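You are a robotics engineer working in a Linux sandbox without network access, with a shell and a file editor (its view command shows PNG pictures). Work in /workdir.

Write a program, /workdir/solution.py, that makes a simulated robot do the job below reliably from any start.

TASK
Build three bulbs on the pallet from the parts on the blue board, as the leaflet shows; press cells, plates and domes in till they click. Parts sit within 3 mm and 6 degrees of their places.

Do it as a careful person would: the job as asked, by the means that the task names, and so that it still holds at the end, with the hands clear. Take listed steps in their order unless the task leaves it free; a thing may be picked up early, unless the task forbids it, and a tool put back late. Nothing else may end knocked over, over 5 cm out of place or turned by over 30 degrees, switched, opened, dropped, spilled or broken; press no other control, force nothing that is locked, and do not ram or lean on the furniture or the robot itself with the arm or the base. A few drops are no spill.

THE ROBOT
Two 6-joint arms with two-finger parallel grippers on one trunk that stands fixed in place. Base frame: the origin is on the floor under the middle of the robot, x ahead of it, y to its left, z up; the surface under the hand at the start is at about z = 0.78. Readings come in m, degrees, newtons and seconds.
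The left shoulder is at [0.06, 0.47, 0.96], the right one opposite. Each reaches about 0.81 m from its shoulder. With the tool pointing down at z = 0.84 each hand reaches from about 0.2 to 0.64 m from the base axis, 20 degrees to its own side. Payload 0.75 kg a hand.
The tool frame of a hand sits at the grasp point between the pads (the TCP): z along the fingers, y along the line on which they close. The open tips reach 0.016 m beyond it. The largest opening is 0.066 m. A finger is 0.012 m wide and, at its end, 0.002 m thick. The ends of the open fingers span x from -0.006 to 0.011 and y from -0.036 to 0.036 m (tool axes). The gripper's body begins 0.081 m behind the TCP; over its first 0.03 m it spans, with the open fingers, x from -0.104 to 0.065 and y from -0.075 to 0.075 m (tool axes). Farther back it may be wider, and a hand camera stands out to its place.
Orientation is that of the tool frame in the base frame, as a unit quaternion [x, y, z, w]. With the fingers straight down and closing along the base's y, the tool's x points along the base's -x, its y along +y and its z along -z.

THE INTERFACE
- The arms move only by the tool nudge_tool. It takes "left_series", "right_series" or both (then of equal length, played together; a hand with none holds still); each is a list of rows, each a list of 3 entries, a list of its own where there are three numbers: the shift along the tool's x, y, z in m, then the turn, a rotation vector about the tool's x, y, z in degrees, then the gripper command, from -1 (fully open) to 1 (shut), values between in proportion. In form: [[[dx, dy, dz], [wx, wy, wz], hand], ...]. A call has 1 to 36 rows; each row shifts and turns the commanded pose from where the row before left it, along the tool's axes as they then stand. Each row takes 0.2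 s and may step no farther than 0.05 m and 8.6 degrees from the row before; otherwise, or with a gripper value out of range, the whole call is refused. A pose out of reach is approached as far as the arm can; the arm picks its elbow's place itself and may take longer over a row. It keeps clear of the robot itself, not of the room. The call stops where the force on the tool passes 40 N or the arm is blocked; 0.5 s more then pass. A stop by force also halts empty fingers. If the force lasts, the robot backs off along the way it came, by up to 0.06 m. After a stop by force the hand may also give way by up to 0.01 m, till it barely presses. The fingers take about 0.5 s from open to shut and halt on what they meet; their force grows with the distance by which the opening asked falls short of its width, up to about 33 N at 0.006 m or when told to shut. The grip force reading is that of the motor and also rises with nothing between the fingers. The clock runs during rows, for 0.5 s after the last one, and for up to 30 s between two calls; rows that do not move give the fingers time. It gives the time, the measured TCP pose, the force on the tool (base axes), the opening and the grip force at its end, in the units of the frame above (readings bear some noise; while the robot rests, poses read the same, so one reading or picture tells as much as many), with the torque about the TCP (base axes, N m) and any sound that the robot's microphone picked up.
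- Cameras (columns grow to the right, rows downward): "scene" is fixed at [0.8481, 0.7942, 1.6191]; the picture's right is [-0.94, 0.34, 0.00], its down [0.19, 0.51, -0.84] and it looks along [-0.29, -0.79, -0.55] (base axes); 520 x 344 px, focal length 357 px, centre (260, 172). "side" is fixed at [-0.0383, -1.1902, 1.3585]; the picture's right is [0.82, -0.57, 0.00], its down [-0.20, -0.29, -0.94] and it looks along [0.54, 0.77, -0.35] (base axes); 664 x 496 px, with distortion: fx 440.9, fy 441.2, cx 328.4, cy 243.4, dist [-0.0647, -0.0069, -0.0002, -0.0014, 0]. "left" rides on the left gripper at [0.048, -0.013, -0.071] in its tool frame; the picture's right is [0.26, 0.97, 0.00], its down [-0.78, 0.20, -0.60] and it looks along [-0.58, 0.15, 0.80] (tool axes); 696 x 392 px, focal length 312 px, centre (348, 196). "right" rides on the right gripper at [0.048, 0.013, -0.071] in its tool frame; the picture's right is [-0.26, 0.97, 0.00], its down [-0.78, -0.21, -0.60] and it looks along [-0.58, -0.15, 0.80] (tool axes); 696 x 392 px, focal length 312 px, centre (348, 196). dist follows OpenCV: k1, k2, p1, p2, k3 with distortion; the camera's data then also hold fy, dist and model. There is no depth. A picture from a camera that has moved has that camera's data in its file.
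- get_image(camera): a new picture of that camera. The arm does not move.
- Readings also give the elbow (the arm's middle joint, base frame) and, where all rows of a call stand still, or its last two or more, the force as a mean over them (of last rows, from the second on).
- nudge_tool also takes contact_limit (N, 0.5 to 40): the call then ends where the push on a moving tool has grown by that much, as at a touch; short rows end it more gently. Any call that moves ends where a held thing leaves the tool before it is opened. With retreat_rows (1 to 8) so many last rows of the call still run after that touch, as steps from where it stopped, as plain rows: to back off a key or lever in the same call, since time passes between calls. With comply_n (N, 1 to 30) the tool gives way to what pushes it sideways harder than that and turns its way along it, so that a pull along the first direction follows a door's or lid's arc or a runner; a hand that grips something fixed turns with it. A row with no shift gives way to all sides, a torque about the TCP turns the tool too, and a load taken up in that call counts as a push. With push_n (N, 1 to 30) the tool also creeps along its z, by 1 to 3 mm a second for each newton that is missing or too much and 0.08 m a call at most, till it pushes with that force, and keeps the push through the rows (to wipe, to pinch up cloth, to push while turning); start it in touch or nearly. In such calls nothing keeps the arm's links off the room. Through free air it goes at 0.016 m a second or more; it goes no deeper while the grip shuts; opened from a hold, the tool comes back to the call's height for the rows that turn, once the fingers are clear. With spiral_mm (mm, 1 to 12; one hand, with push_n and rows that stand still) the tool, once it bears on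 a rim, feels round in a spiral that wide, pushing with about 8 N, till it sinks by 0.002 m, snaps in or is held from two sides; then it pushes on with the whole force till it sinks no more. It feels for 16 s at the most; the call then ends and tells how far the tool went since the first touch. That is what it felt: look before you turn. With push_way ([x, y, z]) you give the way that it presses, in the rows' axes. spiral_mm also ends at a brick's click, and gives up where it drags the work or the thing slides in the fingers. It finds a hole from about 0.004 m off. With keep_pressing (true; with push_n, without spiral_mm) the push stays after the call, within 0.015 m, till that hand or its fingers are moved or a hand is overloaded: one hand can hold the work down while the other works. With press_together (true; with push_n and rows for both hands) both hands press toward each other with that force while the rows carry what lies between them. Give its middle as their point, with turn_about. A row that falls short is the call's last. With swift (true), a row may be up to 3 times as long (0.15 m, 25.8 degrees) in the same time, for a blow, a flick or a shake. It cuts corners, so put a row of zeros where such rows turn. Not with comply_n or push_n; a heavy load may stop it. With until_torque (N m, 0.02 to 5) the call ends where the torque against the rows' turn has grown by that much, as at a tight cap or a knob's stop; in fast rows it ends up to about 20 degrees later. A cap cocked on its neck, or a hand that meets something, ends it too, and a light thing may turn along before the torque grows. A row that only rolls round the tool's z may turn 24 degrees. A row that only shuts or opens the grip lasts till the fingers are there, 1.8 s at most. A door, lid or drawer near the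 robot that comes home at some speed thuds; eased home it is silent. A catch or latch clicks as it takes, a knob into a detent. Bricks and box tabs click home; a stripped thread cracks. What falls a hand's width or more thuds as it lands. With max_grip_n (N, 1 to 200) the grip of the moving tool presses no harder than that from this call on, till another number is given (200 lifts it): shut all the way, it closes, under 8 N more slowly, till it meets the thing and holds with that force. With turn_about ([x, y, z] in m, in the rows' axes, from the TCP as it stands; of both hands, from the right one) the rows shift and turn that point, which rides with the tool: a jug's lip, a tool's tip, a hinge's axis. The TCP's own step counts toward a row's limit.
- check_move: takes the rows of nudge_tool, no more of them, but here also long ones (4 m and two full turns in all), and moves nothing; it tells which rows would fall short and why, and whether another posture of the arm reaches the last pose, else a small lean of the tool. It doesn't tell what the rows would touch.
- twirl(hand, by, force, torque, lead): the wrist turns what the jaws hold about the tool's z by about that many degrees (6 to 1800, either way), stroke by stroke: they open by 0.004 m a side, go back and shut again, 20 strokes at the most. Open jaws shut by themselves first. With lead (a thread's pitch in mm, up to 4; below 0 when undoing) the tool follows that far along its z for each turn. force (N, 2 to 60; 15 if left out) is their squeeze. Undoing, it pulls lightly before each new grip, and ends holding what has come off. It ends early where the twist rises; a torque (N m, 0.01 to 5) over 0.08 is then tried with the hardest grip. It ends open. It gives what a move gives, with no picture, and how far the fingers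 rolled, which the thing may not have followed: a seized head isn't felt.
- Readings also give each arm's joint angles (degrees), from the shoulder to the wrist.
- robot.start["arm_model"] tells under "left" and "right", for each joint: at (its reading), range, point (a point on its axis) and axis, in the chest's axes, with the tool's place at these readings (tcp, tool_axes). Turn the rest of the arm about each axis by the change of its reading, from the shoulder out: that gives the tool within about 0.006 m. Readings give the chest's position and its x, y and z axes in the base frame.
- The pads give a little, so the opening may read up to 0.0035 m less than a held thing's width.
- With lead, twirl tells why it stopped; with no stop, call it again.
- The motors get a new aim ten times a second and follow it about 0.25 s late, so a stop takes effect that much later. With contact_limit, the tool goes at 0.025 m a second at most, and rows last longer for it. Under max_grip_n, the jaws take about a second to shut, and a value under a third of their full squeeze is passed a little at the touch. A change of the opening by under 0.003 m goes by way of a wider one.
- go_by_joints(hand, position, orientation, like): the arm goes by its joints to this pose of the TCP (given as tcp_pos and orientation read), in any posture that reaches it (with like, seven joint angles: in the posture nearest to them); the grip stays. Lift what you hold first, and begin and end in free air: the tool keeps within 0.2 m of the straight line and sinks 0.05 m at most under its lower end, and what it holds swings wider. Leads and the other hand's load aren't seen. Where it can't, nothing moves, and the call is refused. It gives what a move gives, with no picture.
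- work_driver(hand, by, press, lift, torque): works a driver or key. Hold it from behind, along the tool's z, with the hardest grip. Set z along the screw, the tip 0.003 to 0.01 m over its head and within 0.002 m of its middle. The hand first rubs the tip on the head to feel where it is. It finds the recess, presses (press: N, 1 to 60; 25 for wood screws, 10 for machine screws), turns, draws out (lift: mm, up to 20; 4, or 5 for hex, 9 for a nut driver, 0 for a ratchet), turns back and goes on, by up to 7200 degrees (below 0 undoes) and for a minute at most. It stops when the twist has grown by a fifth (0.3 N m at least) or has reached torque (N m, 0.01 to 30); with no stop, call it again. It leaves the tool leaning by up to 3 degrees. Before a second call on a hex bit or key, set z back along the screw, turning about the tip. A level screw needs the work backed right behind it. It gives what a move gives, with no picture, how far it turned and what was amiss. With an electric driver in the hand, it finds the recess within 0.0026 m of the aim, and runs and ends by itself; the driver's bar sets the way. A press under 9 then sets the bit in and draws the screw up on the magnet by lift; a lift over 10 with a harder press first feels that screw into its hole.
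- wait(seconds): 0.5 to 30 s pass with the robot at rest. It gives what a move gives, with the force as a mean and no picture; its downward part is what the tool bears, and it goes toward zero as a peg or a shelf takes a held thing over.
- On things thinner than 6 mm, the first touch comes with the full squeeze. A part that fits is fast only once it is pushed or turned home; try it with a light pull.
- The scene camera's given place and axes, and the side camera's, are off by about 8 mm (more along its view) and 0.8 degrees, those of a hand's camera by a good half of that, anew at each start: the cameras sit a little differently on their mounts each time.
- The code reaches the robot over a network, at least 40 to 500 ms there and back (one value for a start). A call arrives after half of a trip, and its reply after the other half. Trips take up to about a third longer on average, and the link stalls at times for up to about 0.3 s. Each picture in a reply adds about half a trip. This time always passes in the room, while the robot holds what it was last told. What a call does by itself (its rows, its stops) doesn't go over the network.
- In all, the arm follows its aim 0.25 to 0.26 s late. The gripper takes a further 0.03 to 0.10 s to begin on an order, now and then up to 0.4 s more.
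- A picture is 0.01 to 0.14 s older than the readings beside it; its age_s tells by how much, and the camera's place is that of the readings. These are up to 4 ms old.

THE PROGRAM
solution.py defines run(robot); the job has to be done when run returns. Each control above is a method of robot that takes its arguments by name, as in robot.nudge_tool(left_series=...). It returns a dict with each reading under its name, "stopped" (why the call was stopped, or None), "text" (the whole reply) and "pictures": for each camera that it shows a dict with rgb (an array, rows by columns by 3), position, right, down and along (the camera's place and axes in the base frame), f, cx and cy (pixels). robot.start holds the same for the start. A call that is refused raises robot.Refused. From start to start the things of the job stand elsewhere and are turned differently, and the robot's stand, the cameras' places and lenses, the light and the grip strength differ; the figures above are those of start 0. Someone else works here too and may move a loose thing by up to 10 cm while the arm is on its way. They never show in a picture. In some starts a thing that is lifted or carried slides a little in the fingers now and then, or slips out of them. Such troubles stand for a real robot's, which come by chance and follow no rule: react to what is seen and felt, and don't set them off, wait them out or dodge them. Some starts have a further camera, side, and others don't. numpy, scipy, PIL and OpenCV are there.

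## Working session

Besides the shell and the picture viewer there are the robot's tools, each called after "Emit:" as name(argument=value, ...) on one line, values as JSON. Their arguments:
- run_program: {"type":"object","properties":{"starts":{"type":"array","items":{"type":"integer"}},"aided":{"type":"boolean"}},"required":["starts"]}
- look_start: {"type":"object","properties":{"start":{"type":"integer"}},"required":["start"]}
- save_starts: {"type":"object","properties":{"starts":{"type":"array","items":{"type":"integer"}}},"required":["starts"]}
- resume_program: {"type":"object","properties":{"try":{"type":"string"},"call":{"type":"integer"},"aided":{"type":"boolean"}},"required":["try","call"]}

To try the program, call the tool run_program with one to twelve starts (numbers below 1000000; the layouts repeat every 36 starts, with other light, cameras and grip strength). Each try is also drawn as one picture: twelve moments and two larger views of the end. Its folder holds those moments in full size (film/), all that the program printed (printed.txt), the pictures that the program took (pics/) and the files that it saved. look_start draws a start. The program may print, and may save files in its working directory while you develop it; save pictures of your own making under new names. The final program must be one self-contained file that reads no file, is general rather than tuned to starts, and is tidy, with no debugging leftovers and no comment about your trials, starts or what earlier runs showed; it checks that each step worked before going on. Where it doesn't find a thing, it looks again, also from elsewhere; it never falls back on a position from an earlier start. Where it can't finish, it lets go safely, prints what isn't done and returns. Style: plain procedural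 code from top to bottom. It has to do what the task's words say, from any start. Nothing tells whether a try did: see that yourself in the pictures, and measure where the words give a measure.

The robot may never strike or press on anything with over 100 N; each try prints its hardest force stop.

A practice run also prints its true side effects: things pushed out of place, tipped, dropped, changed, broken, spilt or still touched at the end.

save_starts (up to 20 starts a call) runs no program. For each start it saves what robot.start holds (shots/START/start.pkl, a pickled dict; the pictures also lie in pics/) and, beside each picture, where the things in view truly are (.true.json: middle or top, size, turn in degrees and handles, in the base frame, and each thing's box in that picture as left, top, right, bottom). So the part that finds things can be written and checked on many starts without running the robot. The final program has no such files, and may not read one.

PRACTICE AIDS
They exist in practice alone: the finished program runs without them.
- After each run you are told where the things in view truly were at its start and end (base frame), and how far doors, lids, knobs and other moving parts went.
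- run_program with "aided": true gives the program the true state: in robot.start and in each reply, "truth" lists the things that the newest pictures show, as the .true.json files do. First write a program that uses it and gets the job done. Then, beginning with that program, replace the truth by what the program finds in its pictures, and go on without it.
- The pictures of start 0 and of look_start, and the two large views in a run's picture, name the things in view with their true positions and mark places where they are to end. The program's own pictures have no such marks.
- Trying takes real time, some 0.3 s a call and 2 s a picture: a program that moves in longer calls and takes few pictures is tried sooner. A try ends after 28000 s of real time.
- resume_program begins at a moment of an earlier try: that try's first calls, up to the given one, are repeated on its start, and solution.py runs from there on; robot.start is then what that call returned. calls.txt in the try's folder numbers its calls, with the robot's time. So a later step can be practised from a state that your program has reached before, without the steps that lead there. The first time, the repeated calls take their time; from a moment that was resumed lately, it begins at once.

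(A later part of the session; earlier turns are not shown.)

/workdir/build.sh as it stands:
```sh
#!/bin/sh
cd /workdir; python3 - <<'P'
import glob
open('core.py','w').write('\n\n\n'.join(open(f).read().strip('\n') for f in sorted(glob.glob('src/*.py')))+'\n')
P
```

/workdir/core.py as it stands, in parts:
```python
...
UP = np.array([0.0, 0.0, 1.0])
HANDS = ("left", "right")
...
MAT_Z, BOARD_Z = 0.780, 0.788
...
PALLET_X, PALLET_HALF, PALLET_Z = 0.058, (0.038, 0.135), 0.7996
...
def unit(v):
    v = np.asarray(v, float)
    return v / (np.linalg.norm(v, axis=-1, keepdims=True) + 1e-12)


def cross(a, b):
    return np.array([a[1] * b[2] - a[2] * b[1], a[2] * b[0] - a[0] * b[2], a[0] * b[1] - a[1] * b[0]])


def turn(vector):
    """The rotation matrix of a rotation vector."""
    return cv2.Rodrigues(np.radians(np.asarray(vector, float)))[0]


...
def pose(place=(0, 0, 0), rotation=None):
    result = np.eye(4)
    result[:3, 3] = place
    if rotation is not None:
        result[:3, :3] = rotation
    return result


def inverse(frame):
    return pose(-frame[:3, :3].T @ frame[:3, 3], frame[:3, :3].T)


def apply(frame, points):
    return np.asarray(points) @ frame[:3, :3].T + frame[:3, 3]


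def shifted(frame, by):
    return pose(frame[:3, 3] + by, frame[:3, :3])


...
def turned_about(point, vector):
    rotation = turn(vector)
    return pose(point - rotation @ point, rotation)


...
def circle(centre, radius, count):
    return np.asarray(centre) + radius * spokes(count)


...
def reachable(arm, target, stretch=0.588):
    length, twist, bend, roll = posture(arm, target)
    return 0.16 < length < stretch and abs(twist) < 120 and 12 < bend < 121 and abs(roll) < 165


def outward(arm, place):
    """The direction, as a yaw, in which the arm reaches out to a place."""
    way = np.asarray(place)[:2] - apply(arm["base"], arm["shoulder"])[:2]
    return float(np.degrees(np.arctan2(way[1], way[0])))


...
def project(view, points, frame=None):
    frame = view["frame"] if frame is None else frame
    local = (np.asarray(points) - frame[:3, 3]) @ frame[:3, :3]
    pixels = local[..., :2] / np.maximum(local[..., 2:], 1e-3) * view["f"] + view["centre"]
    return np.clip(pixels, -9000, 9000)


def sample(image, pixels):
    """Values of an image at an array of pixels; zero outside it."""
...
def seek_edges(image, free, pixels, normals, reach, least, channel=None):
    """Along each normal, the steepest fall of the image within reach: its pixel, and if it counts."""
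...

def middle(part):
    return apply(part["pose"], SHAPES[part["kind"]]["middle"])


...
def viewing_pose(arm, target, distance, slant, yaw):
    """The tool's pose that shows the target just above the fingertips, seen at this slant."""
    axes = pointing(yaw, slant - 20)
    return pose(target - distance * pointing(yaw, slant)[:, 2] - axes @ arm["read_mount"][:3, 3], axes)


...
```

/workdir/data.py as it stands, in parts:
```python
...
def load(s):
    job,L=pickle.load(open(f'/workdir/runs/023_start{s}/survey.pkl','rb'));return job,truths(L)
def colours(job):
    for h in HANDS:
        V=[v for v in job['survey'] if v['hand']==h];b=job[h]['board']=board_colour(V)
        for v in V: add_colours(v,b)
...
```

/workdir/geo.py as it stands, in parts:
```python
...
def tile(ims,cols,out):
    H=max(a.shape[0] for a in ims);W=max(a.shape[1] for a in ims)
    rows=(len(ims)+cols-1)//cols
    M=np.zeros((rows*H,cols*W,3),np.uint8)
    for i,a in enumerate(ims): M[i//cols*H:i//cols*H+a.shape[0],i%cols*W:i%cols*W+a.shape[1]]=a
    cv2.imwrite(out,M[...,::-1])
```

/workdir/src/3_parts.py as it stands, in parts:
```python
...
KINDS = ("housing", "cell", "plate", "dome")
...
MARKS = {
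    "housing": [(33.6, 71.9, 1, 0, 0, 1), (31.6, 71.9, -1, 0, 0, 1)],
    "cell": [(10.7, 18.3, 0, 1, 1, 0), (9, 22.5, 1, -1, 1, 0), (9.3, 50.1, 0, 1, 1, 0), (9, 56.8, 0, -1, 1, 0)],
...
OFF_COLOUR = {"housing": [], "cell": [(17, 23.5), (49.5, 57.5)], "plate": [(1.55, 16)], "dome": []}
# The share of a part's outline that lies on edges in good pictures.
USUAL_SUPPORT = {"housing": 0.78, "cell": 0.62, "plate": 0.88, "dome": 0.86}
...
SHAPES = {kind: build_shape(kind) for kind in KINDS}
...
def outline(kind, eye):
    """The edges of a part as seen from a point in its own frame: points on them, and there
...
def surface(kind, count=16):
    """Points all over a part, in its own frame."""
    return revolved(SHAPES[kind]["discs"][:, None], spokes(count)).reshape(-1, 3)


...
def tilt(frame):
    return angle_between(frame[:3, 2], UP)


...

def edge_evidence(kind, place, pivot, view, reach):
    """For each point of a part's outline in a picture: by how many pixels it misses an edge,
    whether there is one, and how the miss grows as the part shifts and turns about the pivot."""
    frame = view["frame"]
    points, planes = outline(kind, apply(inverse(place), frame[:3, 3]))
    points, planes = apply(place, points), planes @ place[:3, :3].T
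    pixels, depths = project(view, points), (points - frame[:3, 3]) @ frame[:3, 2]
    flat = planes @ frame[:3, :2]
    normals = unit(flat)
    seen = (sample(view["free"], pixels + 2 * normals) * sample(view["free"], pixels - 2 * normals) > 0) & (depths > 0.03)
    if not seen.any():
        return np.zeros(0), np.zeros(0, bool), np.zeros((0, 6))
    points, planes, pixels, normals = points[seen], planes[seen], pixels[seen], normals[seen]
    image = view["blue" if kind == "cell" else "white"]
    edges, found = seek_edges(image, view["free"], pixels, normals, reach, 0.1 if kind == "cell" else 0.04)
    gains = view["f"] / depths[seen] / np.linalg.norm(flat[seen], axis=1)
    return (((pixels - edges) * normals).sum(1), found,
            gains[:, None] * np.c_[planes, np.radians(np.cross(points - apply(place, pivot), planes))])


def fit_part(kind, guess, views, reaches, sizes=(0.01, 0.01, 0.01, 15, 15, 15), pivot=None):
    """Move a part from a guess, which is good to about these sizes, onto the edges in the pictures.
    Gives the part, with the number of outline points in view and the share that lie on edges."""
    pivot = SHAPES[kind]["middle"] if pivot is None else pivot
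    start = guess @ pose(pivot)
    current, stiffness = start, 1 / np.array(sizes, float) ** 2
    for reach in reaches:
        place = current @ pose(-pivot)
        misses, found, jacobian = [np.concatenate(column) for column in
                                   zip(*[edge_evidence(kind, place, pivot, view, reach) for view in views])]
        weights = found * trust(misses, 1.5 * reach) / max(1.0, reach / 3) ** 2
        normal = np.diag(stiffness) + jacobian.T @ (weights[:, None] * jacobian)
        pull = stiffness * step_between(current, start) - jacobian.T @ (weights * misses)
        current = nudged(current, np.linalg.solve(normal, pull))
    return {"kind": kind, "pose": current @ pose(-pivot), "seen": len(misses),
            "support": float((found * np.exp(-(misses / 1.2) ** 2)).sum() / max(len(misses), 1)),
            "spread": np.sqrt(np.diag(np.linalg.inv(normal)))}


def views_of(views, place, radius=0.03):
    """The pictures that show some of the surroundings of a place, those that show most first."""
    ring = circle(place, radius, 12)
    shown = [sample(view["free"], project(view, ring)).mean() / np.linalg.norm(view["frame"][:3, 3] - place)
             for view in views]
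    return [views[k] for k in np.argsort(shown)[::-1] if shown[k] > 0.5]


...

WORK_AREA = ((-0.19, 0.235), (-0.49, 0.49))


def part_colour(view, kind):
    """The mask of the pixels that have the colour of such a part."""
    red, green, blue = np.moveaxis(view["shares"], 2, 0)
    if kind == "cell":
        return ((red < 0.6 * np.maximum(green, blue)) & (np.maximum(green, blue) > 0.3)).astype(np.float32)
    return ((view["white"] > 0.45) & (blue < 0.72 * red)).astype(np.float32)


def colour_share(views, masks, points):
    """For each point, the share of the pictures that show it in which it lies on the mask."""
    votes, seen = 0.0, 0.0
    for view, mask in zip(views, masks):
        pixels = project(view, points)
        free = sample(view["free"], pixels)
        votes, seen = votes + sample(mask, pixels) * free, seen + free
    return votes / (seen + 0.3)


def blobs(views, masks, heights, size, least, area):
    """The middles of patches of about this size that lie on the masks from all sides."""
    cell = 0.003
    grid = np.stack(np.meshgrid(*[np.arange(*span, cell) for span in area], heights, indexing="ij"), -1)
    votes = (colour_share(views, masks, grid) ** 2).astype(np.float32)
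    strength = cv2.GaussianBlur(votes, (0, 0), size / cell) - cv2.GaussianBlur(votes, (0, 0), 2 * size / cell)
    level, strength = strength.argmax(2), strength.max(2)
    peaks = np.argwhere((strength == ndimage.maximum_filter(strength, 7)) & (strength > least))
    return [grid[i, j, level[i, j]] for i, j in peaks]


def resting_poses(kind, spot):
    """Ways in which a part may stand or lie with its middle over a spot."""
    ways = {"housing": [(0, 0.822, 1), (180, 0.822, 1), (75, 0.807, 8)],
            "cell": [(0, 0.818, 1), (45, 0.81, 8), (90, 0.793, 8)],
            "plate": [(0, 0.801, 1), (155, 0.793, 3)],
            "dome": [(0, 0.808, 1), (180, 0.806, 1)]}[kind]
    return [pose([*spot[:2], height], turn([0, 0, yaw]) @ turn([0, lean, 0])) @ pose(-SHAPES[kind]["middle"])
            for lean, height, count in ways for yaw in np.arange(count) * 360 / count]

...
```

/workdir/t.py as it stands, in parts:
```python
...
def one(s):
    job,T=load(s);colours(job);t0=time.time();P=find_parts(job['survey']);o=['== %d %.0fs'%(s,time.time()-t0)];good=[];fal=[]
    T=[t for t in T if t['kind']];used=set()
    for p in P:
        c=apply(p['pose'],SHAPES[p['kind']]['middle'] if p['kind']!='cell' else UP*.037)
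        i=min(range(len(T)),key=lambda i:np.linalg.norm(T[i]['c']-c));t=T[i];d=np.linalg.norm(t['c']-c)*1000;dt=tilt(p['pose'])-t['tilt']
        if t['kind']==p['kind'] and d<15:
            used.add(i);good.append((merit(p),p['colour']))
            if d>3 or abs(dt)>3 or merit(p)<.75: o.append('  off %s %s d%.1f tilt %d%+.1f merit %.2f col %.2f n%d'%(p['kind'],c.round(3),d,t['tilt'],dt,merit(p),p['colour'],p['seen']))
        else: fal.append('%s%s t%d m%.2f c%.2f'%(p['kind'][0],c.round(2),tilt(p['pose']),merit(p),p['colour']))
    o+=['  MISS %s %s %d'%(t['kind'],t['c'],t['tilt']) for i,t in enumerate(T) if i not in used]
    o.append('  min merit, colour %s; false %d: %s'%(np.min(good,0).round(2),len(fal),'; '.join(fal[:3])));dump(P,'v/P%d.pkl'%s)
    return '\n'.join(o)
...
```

```bash
cd /workdir && python3 - <<'E'
s=open('src/3_parts.py').read()
s=s.replace('''(31.6, 71.9, -1, 0, 0, 1)],''','''(31.6, 71.9, -1, 0, 0, 1), (10, 0, -1, 0, 0, -1)],''')
a=s.index('WORK_AREA = ')
s=s[:a]+'''WORK_AREA = ((-0.19, 0.235), (-0.49, 0.49))

# How parts show from above: kind, the heights and the two radii of a ring that has the part's colour
# from all sides, and the ways to lie there as (tilt, height of the middle, number of directions).
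SIGNS = [("housing", (0.852, 0.86), (0.026, 0.033), [(0, 0.821, 1)]),
         ("housing", (0.797, 0.81), (0.0, 0.024), [(75, 0.806, 8), (180, 0.821, 1)]),
         ("cell", (0.792, 0.805, 0.825), (0.0, 0.009), [(0, 0.817, 1), (45, 0.81, 8), (90, 0.793, 4)]),
         ("plate", (0.783, 0.791, 0.799), (0.012, 0.03), [(0, 0.801, 1)]),
         ("dome", (0.79, 0.802, 0.815), (0.0, 0.033), [(0, 0.808, 1), (180, 0.806, 1)])]


def part_colour(view, kind):
    """The mask of the pixels that have the colour of such a part."""
    red, green, blue = np.moveaxis(view["shares"], 2, 0)
    if kind == "cell":
        return ((red < 0.6 * np.maximum(green, blue)) & (np.maximum(green, blue) > 0.3)).astype(np.float32)
    return ((view["white"] > 0.42) & (blue < 0.72 * red)).astype(np.float32)


def colour_share(views, masks, points):
    """For each point, the share of the pictures that show it in which it lies on the mask."""
    votes, seen = 0.0, 0.0
    for view, mask in zip(views, masks):
        pixels = project(view, points)
        free = sample(view["free"], pixels)
        votes, seen = votes + sample(mask, pixels) * free, seen + free
    return votes / (seen + 0.1)


def likely_spots(views, masks, heights, radii, area):
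    """The middles of rings that lie on the masks from all sides, with little of them around."""
    cell = 0.003
    grid = np.stack(np.meshgrid(*[np.arange(*span, cell) for span in area], heights, indexing="ij"), -1)
    votes = (colour_share(views, masks, grid) ** 2).astype(np.float32)
    distance = cell * np.hypot(*np.mgrid[-16:17, -16:17])
    ring, around = (distance >= radii[0]) & (distance <= radii[1]), abs(distance - radii[1] - 0.007) < 0.005
    strength = cv2.filter2D(votes, -1, ring / ring.sum() - around / around.sum(), borderType=cv2.BORDER_CONSTANT)
    level, strength = strength.argmax(2), strength.max(2)
    peaks = np.argwhere((strength == ndimage.maximum_filter(strength, 7)) & (strength > 0.15))
    return [grid[i, j, level[i, j]] for i, j in peaks]


def flipped(frame, about):
    return frame @ turned_about(about, [180, 0, 0])


def merit(part):
    """How sure it is that a fitted part is there: about 1 for a real one."""
    likely = 0.8 if tilt(part["pose"]) > 120 else 1.0
    return likely * part["support"] / USUAL_SUPPORT[part["kind"]] * part["seen"] / (part["seen"] + 10)


def is_resting(part):
    return MAT_Z - 0.007 < apply(part["pose"], surface(part["kind"]))[:, 2].min() < PALLET_Z + 0.012


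def shows_capacitor(part, views):
    points = apply(part["pose"], np.vstack([circle(UP * height, 0.0045, 8) for height in (0.004, 0.008, 0.012)]))
    return colour_share(views, [(view["white"] < 0.5).astype(np.float32) for view in views], points).mean() > 0.3


def best_fit(kind, spot, ways, views):
    """The best fit of a part that stands or lies in one of these ways with its middle over a spot."""
    centre = SHAPES[kind]["middle"]
    guesses = [pose([*spot[:2], height], turn([0, 0, yaw]) @ turn([0, lean, 0])) @ pose(-centre)
               for lean, height, count in ways for yaw in np.arange(count) * (180 if lean == 90 else 360) / count]
    reaches = (8, 6, 4, 3, 3) if kind == "cell" else (14, 10, 7, 5, 3)
    rough = [fit_part(kind, guess, views[:4], reaches) for guess in guesses]
    guesses = [part["pose"] for part in sorted(rough, key=merit)[-2:]]
    if kind == "cell":
        guesses += [frame @ pose(UP * slide) for frame in (guesses[-1], flipped(guesses[-1], centre))
                    for slide in np.arange(-0.024, 0.025, 0.008)]
    parts = [fit_part(kind, guess, views, (5, 3, 2, 2)) for guess in guesses]
    part = max(parts, key=lambda part: merit(part) * is_resting(part))
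    if kind == "plate" and not shows_capacitor(part, views):
        part["pose"] = flipped(part["pose"], 0.0009 * UP)
    return part


def overlap(one, other):
    """Whether two parts would be in the same place."""
    reach = sum(0.006 if part["kind"] == "cell" else 0.02 for part in (one, other))
    ends = [apply(part["pose"], np.linspace(0.3, 1.7, 5)[:, None] * SHAPES[part["kind"]]["middle"])[:, :2]
            for part in (one, other)]
    return np.linalg.norm(ends[0][:, None] - ends[1], axis=2).min() < reach


def find_parts(views, kinds=KINDS, area=WORK_AREA):
    """All parts of these kinds that the pictures seem to show, the surest first."""
    found = []
    for kind, heights, radii, ways in SIGNS:
        if kind in kinds:
            masks = [part_colour(view, kind) for view in views]
            for spot in likely_spots(views, masks, heights, radii, area):
                near = views_of(views, spot)[:6]
                found += [best_fit(kind, spot, ways, near)] if near else []
    parts = []
    for part in sorted(found, key=merit, reverse=True):
        if merit(part) > 0.4 and is_resting(part) and not any(overlap(part, other) for other in parts):
            parts.append(part)
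    return parts
'''
open('src/3_parts.py','w').write(s)
s=open('t.py').read().replace("p['colour']","p['seen']");open('det.py','w').write(s.replace("d>3 or abs(dt)>3","d>3.5 or abs(dt)>6"))
E
./build.sh; export OMP_NUM_THREADS=1 OPENBLAS_NUM_THREADS=1; python3 det.py
```

```text
== 37 32s
  MISS housing [0.15  0.283 0.805] 66
  min merit, colour [  0.83 109.  ]; false 1: d[-0.05 -0.33  0.8 ] t11 m0.51 c132.00
== 38 38s
  MISS cell [-0.109  0.367  0.825] 0
  min merit, colour [  0.86 206.  ]; false 3: c[-0.11  0.35  0.84] t2 m0.60 c255.00; p[0.21 0.3  0.8 ] t39 m0.55 c391.00; p[ 0.2  -0.42  0.8 ] t38 m0.53 c375.00
== 39 28s
  off cell [-0.102  0.194  0.823] d3.4 tilt 0+4.4 merit 0.59 col 178.00 n178
  MISS cell [ 0.15  -0.154  0.813] 44
  min merit, colour [  0.59 107.  ]; false 0: 
== 40 33s
  off dome [ 0.059 -0.209  0.816] d3.1 tilt 0+11.7 merit 0.93 col 399.00 n399
  MISS housing [-0.028  0.104  0.81 ] 73
  min merit, colour [  0.89 123.  ]; false 5: p[0.2  0.37 0.8 ] t39 m0.51 c393.00; p[0.2  0.46 0.8 ] t37 m0.46 c511.00; p[ 0.2  -0.42  0.81] t40 m0.44 c398.00
== 41 36s
  MISS cell [-0.13   0.078  0.817] 0
  MISS plate [ 0.074 -0.209  0.805] 0
  min merit, colour [  0.88 104.  ]; false 5: p[ 0.2 -0.3  0.8] t41 m0.57 c348.00; p[ 0.2  -0.46  0.81] t40 m0.52 c340.00; p[ 0.2  -0.25  0.8 ] t41 m0.48 c449.00
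== 42 37s
  MISS cell [0.173 0.247 0.79 ] 93
  min merit, colour [  0.96 181.  ]; false 3: c[-0.03  0.37  0.84] t7 m0.83 c309.00; c[0.18 0.28 0.8 ] t65 m0.45 c580.00; h[-0.06 -0.33  0.83] t173 m0.41 c263.00
== 62 37s
  MISS housing [0.123 0.348 0.808] 81
  min merit, colour [  0.93 204.  ]; false 4: d[-0.06 -0.33  0.8 ] t19 m0.65 c223.00; p[0.21 0.25 0.8 ] t41 m0.52 c440.00; p[0.2  0.46 0.8 ] t39 m0.46 c498.00
== 63 47s
  off dome [ 0.059 -0.21   0.816] d2.9 tilt 0+10.1 merit 0.89 col 210.00 n210
  MISS housing [-0.025  0.419  0.803] 73
  MISS cell [-0.132  0.094  0.817] 0
  min merit, colour [  0.89 209.  ]; false 4: p[0.2  0.36 0.8 ] t37 m0.51 c465.00; p[ 0.2  -0.46  0.81] t40 m0.50 c331.00; p[ 0.2 -0.3  0.8] t41 m0.49 c378.00
== 65 34s
  off dome [ 0.06  -0.21   0.816] d2.3 tilt 0+8.1 merit 0.89 col 406.00 n406
  MISS cell [0.031 0.424 0.792] 83
  min merit, colour [  0.86 100.  ]; false 3: c[0.01 0.4  0.79] t88 m0.43 c294.00; p[0.2  0.28 0.8 ] t36 m0.42 c488.00; p[-0.05 -0.33  0.79] t167 m0.41 c183.00
== 67 42s
  off dome [ 0.06  -0.21   0.816] d2.4 tilt 0+8.0 merit 0.90 col 384.00 n384
  MISS cell [-0.131 -0.004  0.817] 0
  min merit, colour [  0.86 142.  ]; false 4: c[-0.13  0.    0.84] t1 m0.68 c97.00; p[ 0.2  -0.41  0.81] t39 m0.55 c349.00; p[ 0.2  -0.46  0.81] t40 m0.49 c365.00
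```

```bash
cd /workdir && python3 - <<'E'
s=open('src/3_parts.py').read()
a=s.index('def edge_evidence');b=s.index('def fit_part')
s=s[:a]+'''def seen_outline(kind, place, view):
    """A part's outline in a picture: points, their planes' normals, pixels, and normals in the picture."""
    points, planes = outline(kind, apply(inverse(place), view["frame"][:3, 3]))
    points, planes = apply(place, points), planes @ place[:3, :3].T
    return points, planes, project(view, points), unit(planes @ view["frame"][:3, :2])


def edge_evidence(kind, place, pivot, view, reach):
    """For each point of a part's outline in a picture: by how many pixels it misses an edge,
    whether there is one, and how the miss grows as the part shifts and turns about the pivot."""
    frame, free = view["frame"], view["free"]
    points, planes, pixels, normals = seen_outline(kind, place, view)
    depths = (points - frame[:3, 3]) @ frame[:3, 2]
    seen = (sample(free, pixels + 2 * normals) * sample(free, pixels - 2 * normals) > 0) & (depths > 0.03)
    if not seen.any():
        return np.zeros(0), np.zeros(0, bool), np.zeros((0, 6))
    points, planes, pixels, normals = points[seen], planes[seen], pixels[seen], normals[seen]
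    edges, found = seek_edges(view[COLOUR[kind]], free, pixels, normals, reach, 0.15 * CONTRAST[COLOUR[kind]])
    gains = view["f"] / depths[seen] / np.linalg.norm(planes @ frame[:3, :2], axis=1)
    return (((pixels - edges) * normals).sum(1), found,
            gains[:, None] * np.c_[planes, np.radians(np.cross(points - apply(place, pivot), planes))])


'''+s[b:]
s=s.replace('''# The share of a part's outline''','''COLOUR = {"housing": "white", "cell": "blue", "plate": "white", "dome": "white"}
CONTRAST = {"white": 0.27, "blue": 0.6}
# The share of a part's outline''')
a=s.index('def best_fit');b=s.index('def overlap')
s=s[:a]+'''def slid_into_place(kind, guess, views, span):
    """The guess slid to where the part's colour fades most across its outline, and how much it does."""
    steps = np.arange(-span, span + 0.001, 0.0025)
    shifts = np.stack(np.meshgrid(steps, steps, [0.0]), -1).reshape(-1, 3)
    centre = apply(guess, SHAPES[kind]["middle"])
    fading, count = 0.0, 10.0
    for view in views:
        pixels, normals = [column[::3] for column in seen_outline(kind, guess, view)[2:]]
        pixels = pixels + (project(view, centre + shifts) - project(view, centre))[:, None]
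        inner, outer = pixels - 2.5 * normals, pixels + 2.5 * normals
        free = sample(view["free"], inner) * sample(view["free"], outer)
        fall = sample(view[COLOUR[kind]], inner) - sample(view[COLOUR[kind]], outer)
        fading = fading + (np.clip(fall / CONTRAST[COLOUR[kind]], -0.3, 1) * free).sum(1)
        count = count + free.sum(1)
    return (fading / count).max(), shifted(guess, shifts[np.argmax(fading / count)])


def best_fit(kind, spot, ways, views):
    """The best fit of a part that stands or lies in one of these ways near a spot."""
    guesses = [pose([*spot[:2], height], turn([0, 0, yaw]) @ turn([0, lean, 0])) @ pose(-SHAPES[kind]["middle"])
               for lean, height, count in ways for yaw in np.arange(count) * 360 / count]
    slid = [slid_into_place(kind, guess, views[:5], 0.03 if len(guesses) > 9 else 0.01) for guess in guesses]
    parts = [fit_part(kind, guess, views, reaches) for _, guess in sorted(slid, key=lambda pair: pair[0])[-4:]
             for reaches in ((9, 7, 5, 3, 2, 2), (4, 3, 3, 2, 2))]
    part = max(parts, key=lambda part: merit(part) * is_resting(part))
    if kind == "plate" and not shows_capacitor(part, views):
        part["pose"] = flipped(part["pose"], 0.0009 * UP)
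    return part


'''+s[b:]
s=s.replace("[(75, 0.806, 8), (180, 0.821, 1)]","[(75, 0.806, 20), (180, 0.821, 1)]").replace("[(0, 0.817, 1), (45, 0.81, 8), (90, 0.793, 4)]","[(0, 0.8123, 1), (0, 0.8203, 1), (45, 0.81, 20), (90, 0.793, 20)]")
open('src/3_parts.py','w').write(s)
E
./build.sh; export OMP_NUM_THREADS=1 OPENBLAS_NUM_THREADS=1; python3 det.py
```

```text
== 37 48s
  min merit, colour [  0.88 109.  ]; false 8: h[-0.2   0.16  0.81] t79 m0.71 c48.00; h[-0.19 -0.38  0.81] t80 m0.69 c86.00; h[-0.19 -0.49  0.81] t81 m0.61 c51.00
== 38 58s
  min merit, colour [  0.92 206.  ]; false 5: h[-0.19 -0.09  0.8 ] t77 m0.53 c80.00; h[-0.19 -0.3   0.81] t80 m0.51 c63.00; h[-0.19 -0.36  0.81] t80 m0.43 c79.00
== 39 60s
  off dome [ 0.06  -0.21   0.816] d2.2 tilt 0+6.5 merit 0.91 col 393.00 n393
  min merit, colour [  0.9 107. ]; false 9: h[-0.19 -0.33  0.8 ] t78 m0.65 c99.00; h[-0.19  0.41  0.8 ] t76 m0.57 c98.00; h[-0.19  0.49  0.81] t78 m0.49 c68.00
== 40 74s
  off dome [ 0.06  -0.209  0.816] d2.3 tilt 0+7.4 merit 0.93 col 407.00 n407
  min merit, colour [  0.91 123.  ]; false 2: h[-0.19 -0.36  0.81] t78 m0.51 c63.00; d[ 0.06 -0.32  0.81] t13 m0.49 c370.00
== 41 68s
  off dome [-0.053 -0.327  0.816] d2.4 tilt 0+8.5 merit 0.84 col 204.00 n204
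  min merit, colour [ 0.81 87.  ]; false 5: h[-0.19 -0.19  0.8 ] t79 m0.75 c87.00; h[-0.15  0.23  0.8 ] t85 m0.60 c59.00; h[-0.19 -0.32  0.8 ] t79 m0.58 c76.00
== 42 83s
  min merit, colour [  0.97 180.  ]; false 6: h[-0.19  0.5   0.81] t77 m0.53 c62.00; h[-0.19 -0.29  0.81] t75 m0.53 c60.00; h[-0.19  0.19  0.81] t83 m0.48 c139.00
== 62 82s
  min merit, colour [  0.94 204.  ]; false 7: h[-0.19 -0.19  0.8 ] t79 m0.73 c69.00; h[-0.19  0.44  0.81] t77 m0.69 c62.00; d[-0.06 -0.33  0.8 ] t18 m0.64 c223.00
== 63 95s
  off dome [ 0.06  -0.21   0.816] d2.7 tilt 0+8.9 merit 0.90 col 211.00 n211
  min merit, colour [ 0.89 78.  ]; false 6: h[-0.19  0.48  0.81] t87 m0.63 c46.00; h[-0.19 -0.25  0.81] t79 m0.57 c55.00; h[-0.19 -0.14  0.81] t79 m0.56 c69.00
== 65 66s
  off cell [0.031 0.425 0.795] d3.1 tilt 83+6.9 merit 1.25 col 294.00 n294
  off dome [ 0.06  -0.21   0.816] d2.1 tilt 0+6.9 merit 0.89 col 405.00 n405
  min merit, colour [  0.86 100.  ]; false 8: h[-0.19  0.41  0.81] t97 m0.75 c68.00; d[-0.06 -0.33  0.8 ] t15 m0.70 c168.00; d[ 0.07 -0.33  0.8 ] t19 m0.61 c383.00
== 67 89s
  off dome [ 0.06  -0.21   0.816] d2.2 tilt 0+7.0 merit 0.90 col 386.00 n386
  min merit, colour [  0.88 122.  ]; false 9: h[-0.19  0.39  0.8 ] t75 m0.63 c104.00; h[-0.19 -0.13  0.81] t78 m0.62 c53.00; d[-0.06 -0.33  0.8 ] t7 m0.56 c172.00
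```

```bash
cd /workdir
python3 - <<'E'
from data import *
job,T=load(42)
for t in T:
    if not t['kind']: print(t['name'],t['c'].round(3),t.get('size'),t.get('foot_top_z'))
res=.0016;xs=np.arange(.55,-.3,-res);ys=np.arange(.8,-.85,-res)
G=np.stack([*np.meshgrid(xs,ys,indexing='ij'),np.full((len(xs),len(ys)),.78)],-1)
best=np.zeros(G.shape[:2]);im=np.zeros(G.shape,np.uint8)
for v in job['survey']:
    px=project(v,G);d=G-v['frame'][:3,3];w=sample(v['free'],px)*(-unit(d)[...,2]);m=w>best;im[m]=sample(v['rgb'],px)[m];best=np.maximum(best,w)
for x in np.arange(-.3,.55,.1):
    for y in np.arange(-.8,.8,.1): cv2.drawMarker(im,(int((.8-y)/res),int((.55-x)/res)),(255,0,0) if abs(x)+abs(y)>1e-6 else (255,255,0),cv2.MARKER_CROSS,7)
side=cv2.imread('start0/pics/000_side.png')[...,::-1];raw=pickle.load(open('shots/0/start.pkl','rb'))['pictures']
geo.tile([im,np.hstack([cv2.resize(raw['side']['rgb'][100:400,150:600],None,fx=1.3,fy=1.3),cv2.resize(raw['scene']['rgb'][0:300,60:400],None,fx=1.3,fy=1.3)])],1,'v/a.png')
E
```

```text
bulb pallet [0.058 0.    0.816] [0.27, 0.076, 0.056] [0.788, 0.844]
blue kit board [0.    0.    0.796] [0.76, 0.24, 0.032] [0.78, 0.812]
bulb leaflet [ 0.25  -0.001  0.913] [0.42, 0.193, 0.265] [0.78, 1.046]
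battery [-0.087 -0.63   0.793] [0.018, 0.018, 0.065] [0.784, 0.802]
green press button [ 0.271 -0.341  0.857] None None
empty housing [0.361 0.398 0.812] [0.067, 0.067, 0.072] [0.77, 0.853]
empty housing [0.368 0.41  0.811] [0.067, 0.067, 0.072] [0.769, 0.853]
driver board [-0.013 -0.632  0.786] None None
empty housing [0.375 0.422 0.811] [0.067, 0.067, 0.072] [0.769, 0.853]
empty housing [0.382 0.434 0.811] [0.067, 0.067, 0.072] [0.768, 0.853]
battery lead [ 0.    -0.606  0.79 ] None None
thin nylon block [ 0.28  -0.428  0.84 ] [0.04, 0.03, 0.011] [0.835, 0.846]
press ram [ 0.35  -0.446  1.079] None None
battery [0.424 0.081 0.789] [0.018, 0.018, 0.065] [0.779, 0.799]
```

View /workdir/v/a.png

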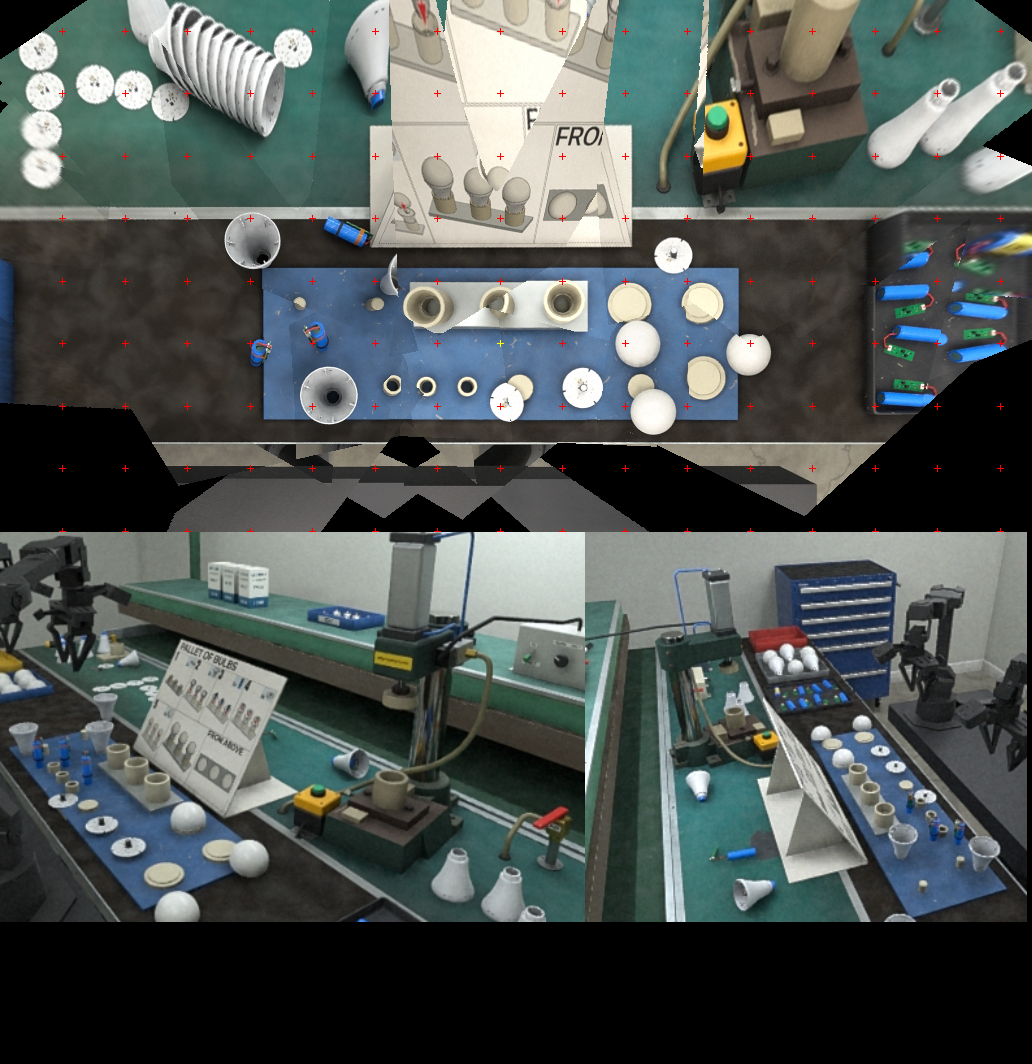

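```bash
cd /workdir && python3 - <<'E'
s=open('src/3_parts.py').read()
s=s.replace("WORK_AREA = ((-0.19, 0.235), (-0.49, 0.49))","WORK_AREA = ((-0.16, 0.225), (-0.53, 0.53))")
s=s.replace('''    return [grid[i, j, level[i, j]] for i, j in peaks]''','''    return [grid[i, j, level[i, j]] for i, j in sorted(peaks, key=lambda peak: -strength[tuple(peak)])]''')
a=s.index('def find_parts')
s=s[:a]+'''def find_parts(views, wanted, known=(), area=WORK_AREA):
    """The parts that the pictures seem to show beside the known ones, the surest first.
    The search for a kind ends once the wanted number of them is sure."""
    found = []
    for kind, heights, radii, ways in SIGNS:
        masks = [part_colour(view, kind) for view in views]
        for spot in likely_spots(views, masks, heights, radii, area) if wanted.get(kind) else []:
            sure = apart([part for part in found if merit(part) > 0.85], known)
            if sum(part["kind"] == kind for part in sure) >= wanted[kind]:
                break
            near = views_of(views, spot)[:6]
            if near and all(gap_to_part(part, spot) > 0 for part in sure + list(known)):
                part = best_fit(kind, spot, ways, near)
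                coloured = colour_share(views, masks, apply(part["pose"], surface(kind))).mean()
                if merit(part) > 0.4 and is_resting(part) and coloured > 0.33:
                    found.append(part)
    return apart(found, known)


def apart(parts, known):
    """Those of the parts that have their place to themselves, or are the surest there."""
    kept = []
    for part in sorted(parts, key=merit, reverse=True):
        if not any(overlap(part, other) for other in kept + list(known)):
            kept.append(part)
    return kept


# ---------------------------------------------------------------- the leaflet and the pallet

LEAFLET_HALF, LEAFLET_LEAN = 0.21, 20.0


def level_pose(x, y, yaw):
    return pose([x, y, 0.0], turn([0, 0, yaw]))


def contrast_across(views, points, outwards):
    """How much whiter the pictures are on the inner side of these points than on the outer."""
    total = 0.0
    for view in views:
        inner, outer = [project(view, points + sense * 0.002 * outwards) for sense in (-1, 1)]
        fall = np.clip(sample(view["white"], inner) - sample(view["white"], outer), -0.1, 0.3)
        total = total + (fall * sample(view["free"], inner) * sample(view["free"], outer)).sum(-1)
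    return total


def find_leaflet(views):
    """The pose of the middle of the leaflet's foot; z runs up its face and x into it."""
    along, up = np.linspace(-LEAFLET_HALF, LEAFLET_HALF, 40), np.linspace(0, 0.2, 20)
    points = np.array([(0, y, 0) for y in along] + [(0, side * LEAFLET_HALF, z) for side in (-1, 1) for z in up])
    outwards = np.array([(-0.7, 0, -0.7)] * 40 + [(0, -1, 0)] * 20 + [(0, 1, 0)] * 20)
    face = pose(MAT_Z * UP, turn([0, LEAFLET_LEAN, 0]))
    best = np.array([0.16, 0.0, 0.0])
    for reach, count in (((0.05, 0, 8), (41, 1, 21)), ((0, 0.15, 0), (1, 101, 1)), ((0.003, 0.004, 0.5), (7, 7, 5))):
        guesses = best + np.stack(np.meshgrid(*map(np.linspace, -np.array(reach), reach, count)), -1).reshape(-1, 3)
        frames = [level_pose(*guess) @ face for guess in guesses]
        scores = contrast_across(views, np.array([apply(frame, points) for frame in frames]),
                                 np.array([outwards @ frame[:3, :3].T for frame in frames]))
        best = guesses[np.argmax(scores)]
    print(best, scores.max())
    return level_pose(*best) @ face
'''
s=s.replace('''def middle(part):''','''def gap_to_part(part, points):
    """About how far points are from a part; below zero inside it."""
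    local = apply(inverse(part["pose"]), points)
    radii, heights = SHAPES[part["kind"]]["corners"].T
    beside = np.hypot(local[..., 0], local[..., 1]) - np.interp(local[..., 2], heights, radii)
    gap = np.maximum(beside, np.maximum(-local[..., 2], local[..., 2] - heights[-1]))
    if part["kind"] in ("plate", "dome"):
        over = local[..., 2] - np.interp(np.hypot(local[..., 0], local[..., 1]), radii[:0:-1], heights[:0:-1])
        gap = np.where(over > 0, np.minimum(gap, np.maximum(over, beside + radii.min() - radii.max())), gap)
    return gap


def middle(part):''')
open('src/3_parts.py','w').write(s)
s=open('det.py').read().replace("find_parts(job['survey'])","find_parts(job['survey'],dict.fromkeys(KINDS,3))");open('det.py','w').write(s)
E
./build.sh; export OMP_NUM_THREADS=1 OPENBLAS_NUM_THREADS=1; python3 - <<'E'
from data import *
import core
job,T=load(42);colours(job)
for l in (14,17,19,20,21,23,25,27): core.LEAFLET_LEAN=l;print(l,end=' ');find_leaflet(job['survey'])
E
python3 det.py
```

```text
14 [ 0.156  -0.0017  0.    ] 95.41469
17 [ 0.156  -0.0017  0.25  ] 97.89892
19 [ 0.156  -0.0017  0.    ] 98.190735
20 [ 0.156  -0.0017  0.    ] 99.32438
21 [ 0.156  -0.0017  0.    ] 100.98564
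23 [ 0.156  -0.0013  0.    ] 104.12591
25 [ 0.156  -0.0013  0.25  ] 107.86498
27 [ 0.155  -0.0013  0.25  ] 109.96397
== 37 13s
  min merit, colour [  0.9 109. ]; false 1: d[ 0.06 -0.32  0.8 ] t15 m0.43 c380.00
== 38 14s
  min merit, colour [  0.87 206.  ]; false 1: d[-0.05 -0.33  0.81] t5 m0.41 c207.00
== 39 6s
  off dome [ 0.06  -0.21   0.816] d2.2 tilt 0+6.7 merit 0.91 col 393.00 n393
  min merit, colour [  0.9 107. ]; false 2: d[ 0.06 -0.32  0.81] t13 m0.46 c418.00; p[-0.06 -0.33  0.8 ] t161 m0.40 c132.00
== 40 14s
  off dome [ 0.06  -0.209  0.816] d2.3 tilt 0+7.8 merit 0.93 col 407.00 n407
  min merit, colour [  0.91 123.  ]; false 2: d[-0.05 -0.33  0.8 ] t1 m0.72 c126.00; d[ 0.06 -0.32  0.8 ] t17 m0.48 c408.00
== 41 24s
  off dome [-0.053 -0.327  0.816] d2.3 tilt 0+8.4 merit 0.84 col 205.00 n205
  MISS cell [-0.13   0.078  0.817] 0
  min merit, colour [  0.84 104.  ]; false 1: d[ 0.06 -0.32  0.81] t13 m0.45 c390.00
== 42 5s
  min merit, colour [  0.96 180.  ]; false 1: d[ 0.06 -0.32  0.81] t11 m0.48 c364.00
== 62 14s
  min merit, colour [  0.94 204.  ]; false 1: d[-0.06 -0.33  0.8 ] t18 m0.64 c224.00
== 63 27s
  off dome [ 0.06  -0.21   0.816] d2.7 tilt 0+9.4 merit 0.90 col 211.00 n211
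  off cell [-0.131  0.095  0.822] d5.1 tilt 0+0.9 merit 0.85 col 85.00 n85
  min merit, colour [ 0.85 85.  ]; false 1: d[-0.05 -0.33  0.81] t18 m0.43 c237.00
== 65 67s
  off cell [0.031 0.425 0.794] d2.6 tilt 83+6.1 merit 1.22 col 314.00 n314
  off dome [ 0.06  -0.21   0.816] d2.1 tilt 0+7.0 merit 0.89 col 405.00 n405
  min merit, colour [  0.85 100.  ]; false 4: d[ 0.06 -0.32  0.8 ] t17 m0.58 c384.00; h[-0.19 -0.26  0.81] t78 m0.50 c69.00; h[-0.19 -0.53  0.81] t78 m0.48 c68.00
== 67 13s
  off dome [ 0.06  -0.21   0.816] d2.2 tilt 0+7.2 merit 0.90 col 386.00 n386
  min merit, colour [  0.88 122.  ]; false 1: d[-0.06 -0.33  0.8 ] t7 m0.55 c172.00
```

```bash
cd /workdir && export OMP_NUM_THREADS=1 OPENBLAS_NUM_THREADS=1; python3 - <<'E'
from data import *
import core
job,T=load(42);colours(job)
for l in (26,27,28,29,31): core.LEAFLET_LEAN=l;print(l,end=' ');find_leaflet(job['survey'])
def poses(arm,rows,ys,H):
    out=[]
    for k,y in enumerate(ys):
        for x,dy,slants,swing in rows:
            target=np.array([x,y+dy,BOARD_Z]);yaw=.6*outward(arm,target)+swing*(-1)**k
            for sl in slants:
                o=viewing_pose(arm,target,H/np.cos(np.radians(sl)),sl,yaw)
                if reachable(arm,o): out.append(o);break
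    return out
G=np.stack(np.meshgrid(np.arange(-.14,.2,.03),np.arange(-.46,.47,.04),[0],indexing='ij'),-1)[:,:,0]
def cover(rows,ys,H,nl,nr):
    res=[]
    for bx,by in((.375,0),(.375,-.15),(.375,-.25),(.475,-.15)):
        n=0;c=0
        for h in HANDS:
            arm=dict(job[h],base=pose([-bx,-by,0]),errors=np.zeros(17));v0=[v for v in job['survey'] if v['hand']==h][0]
            P=poses(arm,rows,ys,H);P=P[-nl:] if h=='left' else P[:nr]
            for T in P:
                v=dict(v0,frame=T@arm['mount']);c+=1
                pts=np.vstack([circle([0,0,.79],.02,6),circle([0,0,.85],.02,6)])
                n=n+(sample(v['free'],project(v,G[:,:,None]+pts)).mean(-1)>.8)
        res.append('%d pics: <1 %d <2 %d <3 %d'%(c,(n<1).sum(),(n<2).sum(),(n<3).sum()))
    print(res)
Y=(-0.38, -0.23, -0.08, 0.08, 0.23, 0.38)
cover(((-.08,0,(5,15,25),25),(.11,0,(22,32,40),-20)),Y,.28,8,10)
cover(((-.11,0,(0,10,20),20),(.08,0,(20,30,40),-20)),Y,.31,8,10)
cover(((-.11,0,(0,10,20),20),(.08,0,(20,30,40),-20)),Y,.34,8,10)
cover(((-.12,0,(0,10,20),15),(-.02,.04,(12,22,32),-20),(.11,0,(22,32,40),20)),Y,.31,11,13)
cover(((-.12,0,(0,10,20),15),(-.02,.04,(12,22,32),-20),(.11,0,(22,32,40),20)),(-.38,-.19,0,.19,.38),.32,9,11)
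cover(((-.12,0,(0,10,20),15),(-.03,.04,(12,22,32),-20),(.09,0,(22,32,40),20)),(-.4,-.2,0,.2,.4),.35,9,11)
E
```

```text
26 [ 0.155  -0.0013  0.    ] 109.36416
27 [ 0.155  -0.0013  0.25  ] 109.96397
28 [ 0.155  -0.0013  0.25  ] 110.31003
29 [ 0.155  -0.0017  0.25  ] 105.85593
31 [ 0.155  -0.0043  0.    ] 103.28192
['16 pics: <1 0 <2 43 <3 106', '16 pics: <1 6 <2 27 <3 78', '14 pics: <1 4 <2 48 <3 122', '12 pics: <1 7 <2 73 <3 152']
['14 pics: <1 2 <2 28 <3 108', '16 pics: <1 1 <2 5 <3 52', '14 pics: <1 0 <2 26 <3 88', '12 pics: <1 3 <2 34 <3 128']
['14 pics: <1 0 <2 12 <3 73', '15 pics: <1 0 <2 2 <3 50', '14 pics: <1 0 <2 10 <3 58', '12 pics: <1 0 <2 16 <3 91']
['22 pics: <1 0 <2 15 <3 42', '22 pics: <1 0 <2 1 <3 28', '20 pics: <1 0 <2 11 <3 33', '21 pics: <1 0 <2 4 <3 31']
['18 pics: <1 0 <2 19 <3 43', '18 pics: <1 0 <2 13 <3 38', '17 pics: <1 0 <2 12 <3 40', '16 pics: <1 1 <2 11 <3 40']
['18 pics: <1 0 <2 10 <3 26', '18 pics: <1 0 <2 6 <3 19', '17 pics: <1 0 <2 3 <3 17', '16 pics: <1 1 <2 7 <3 21']
```

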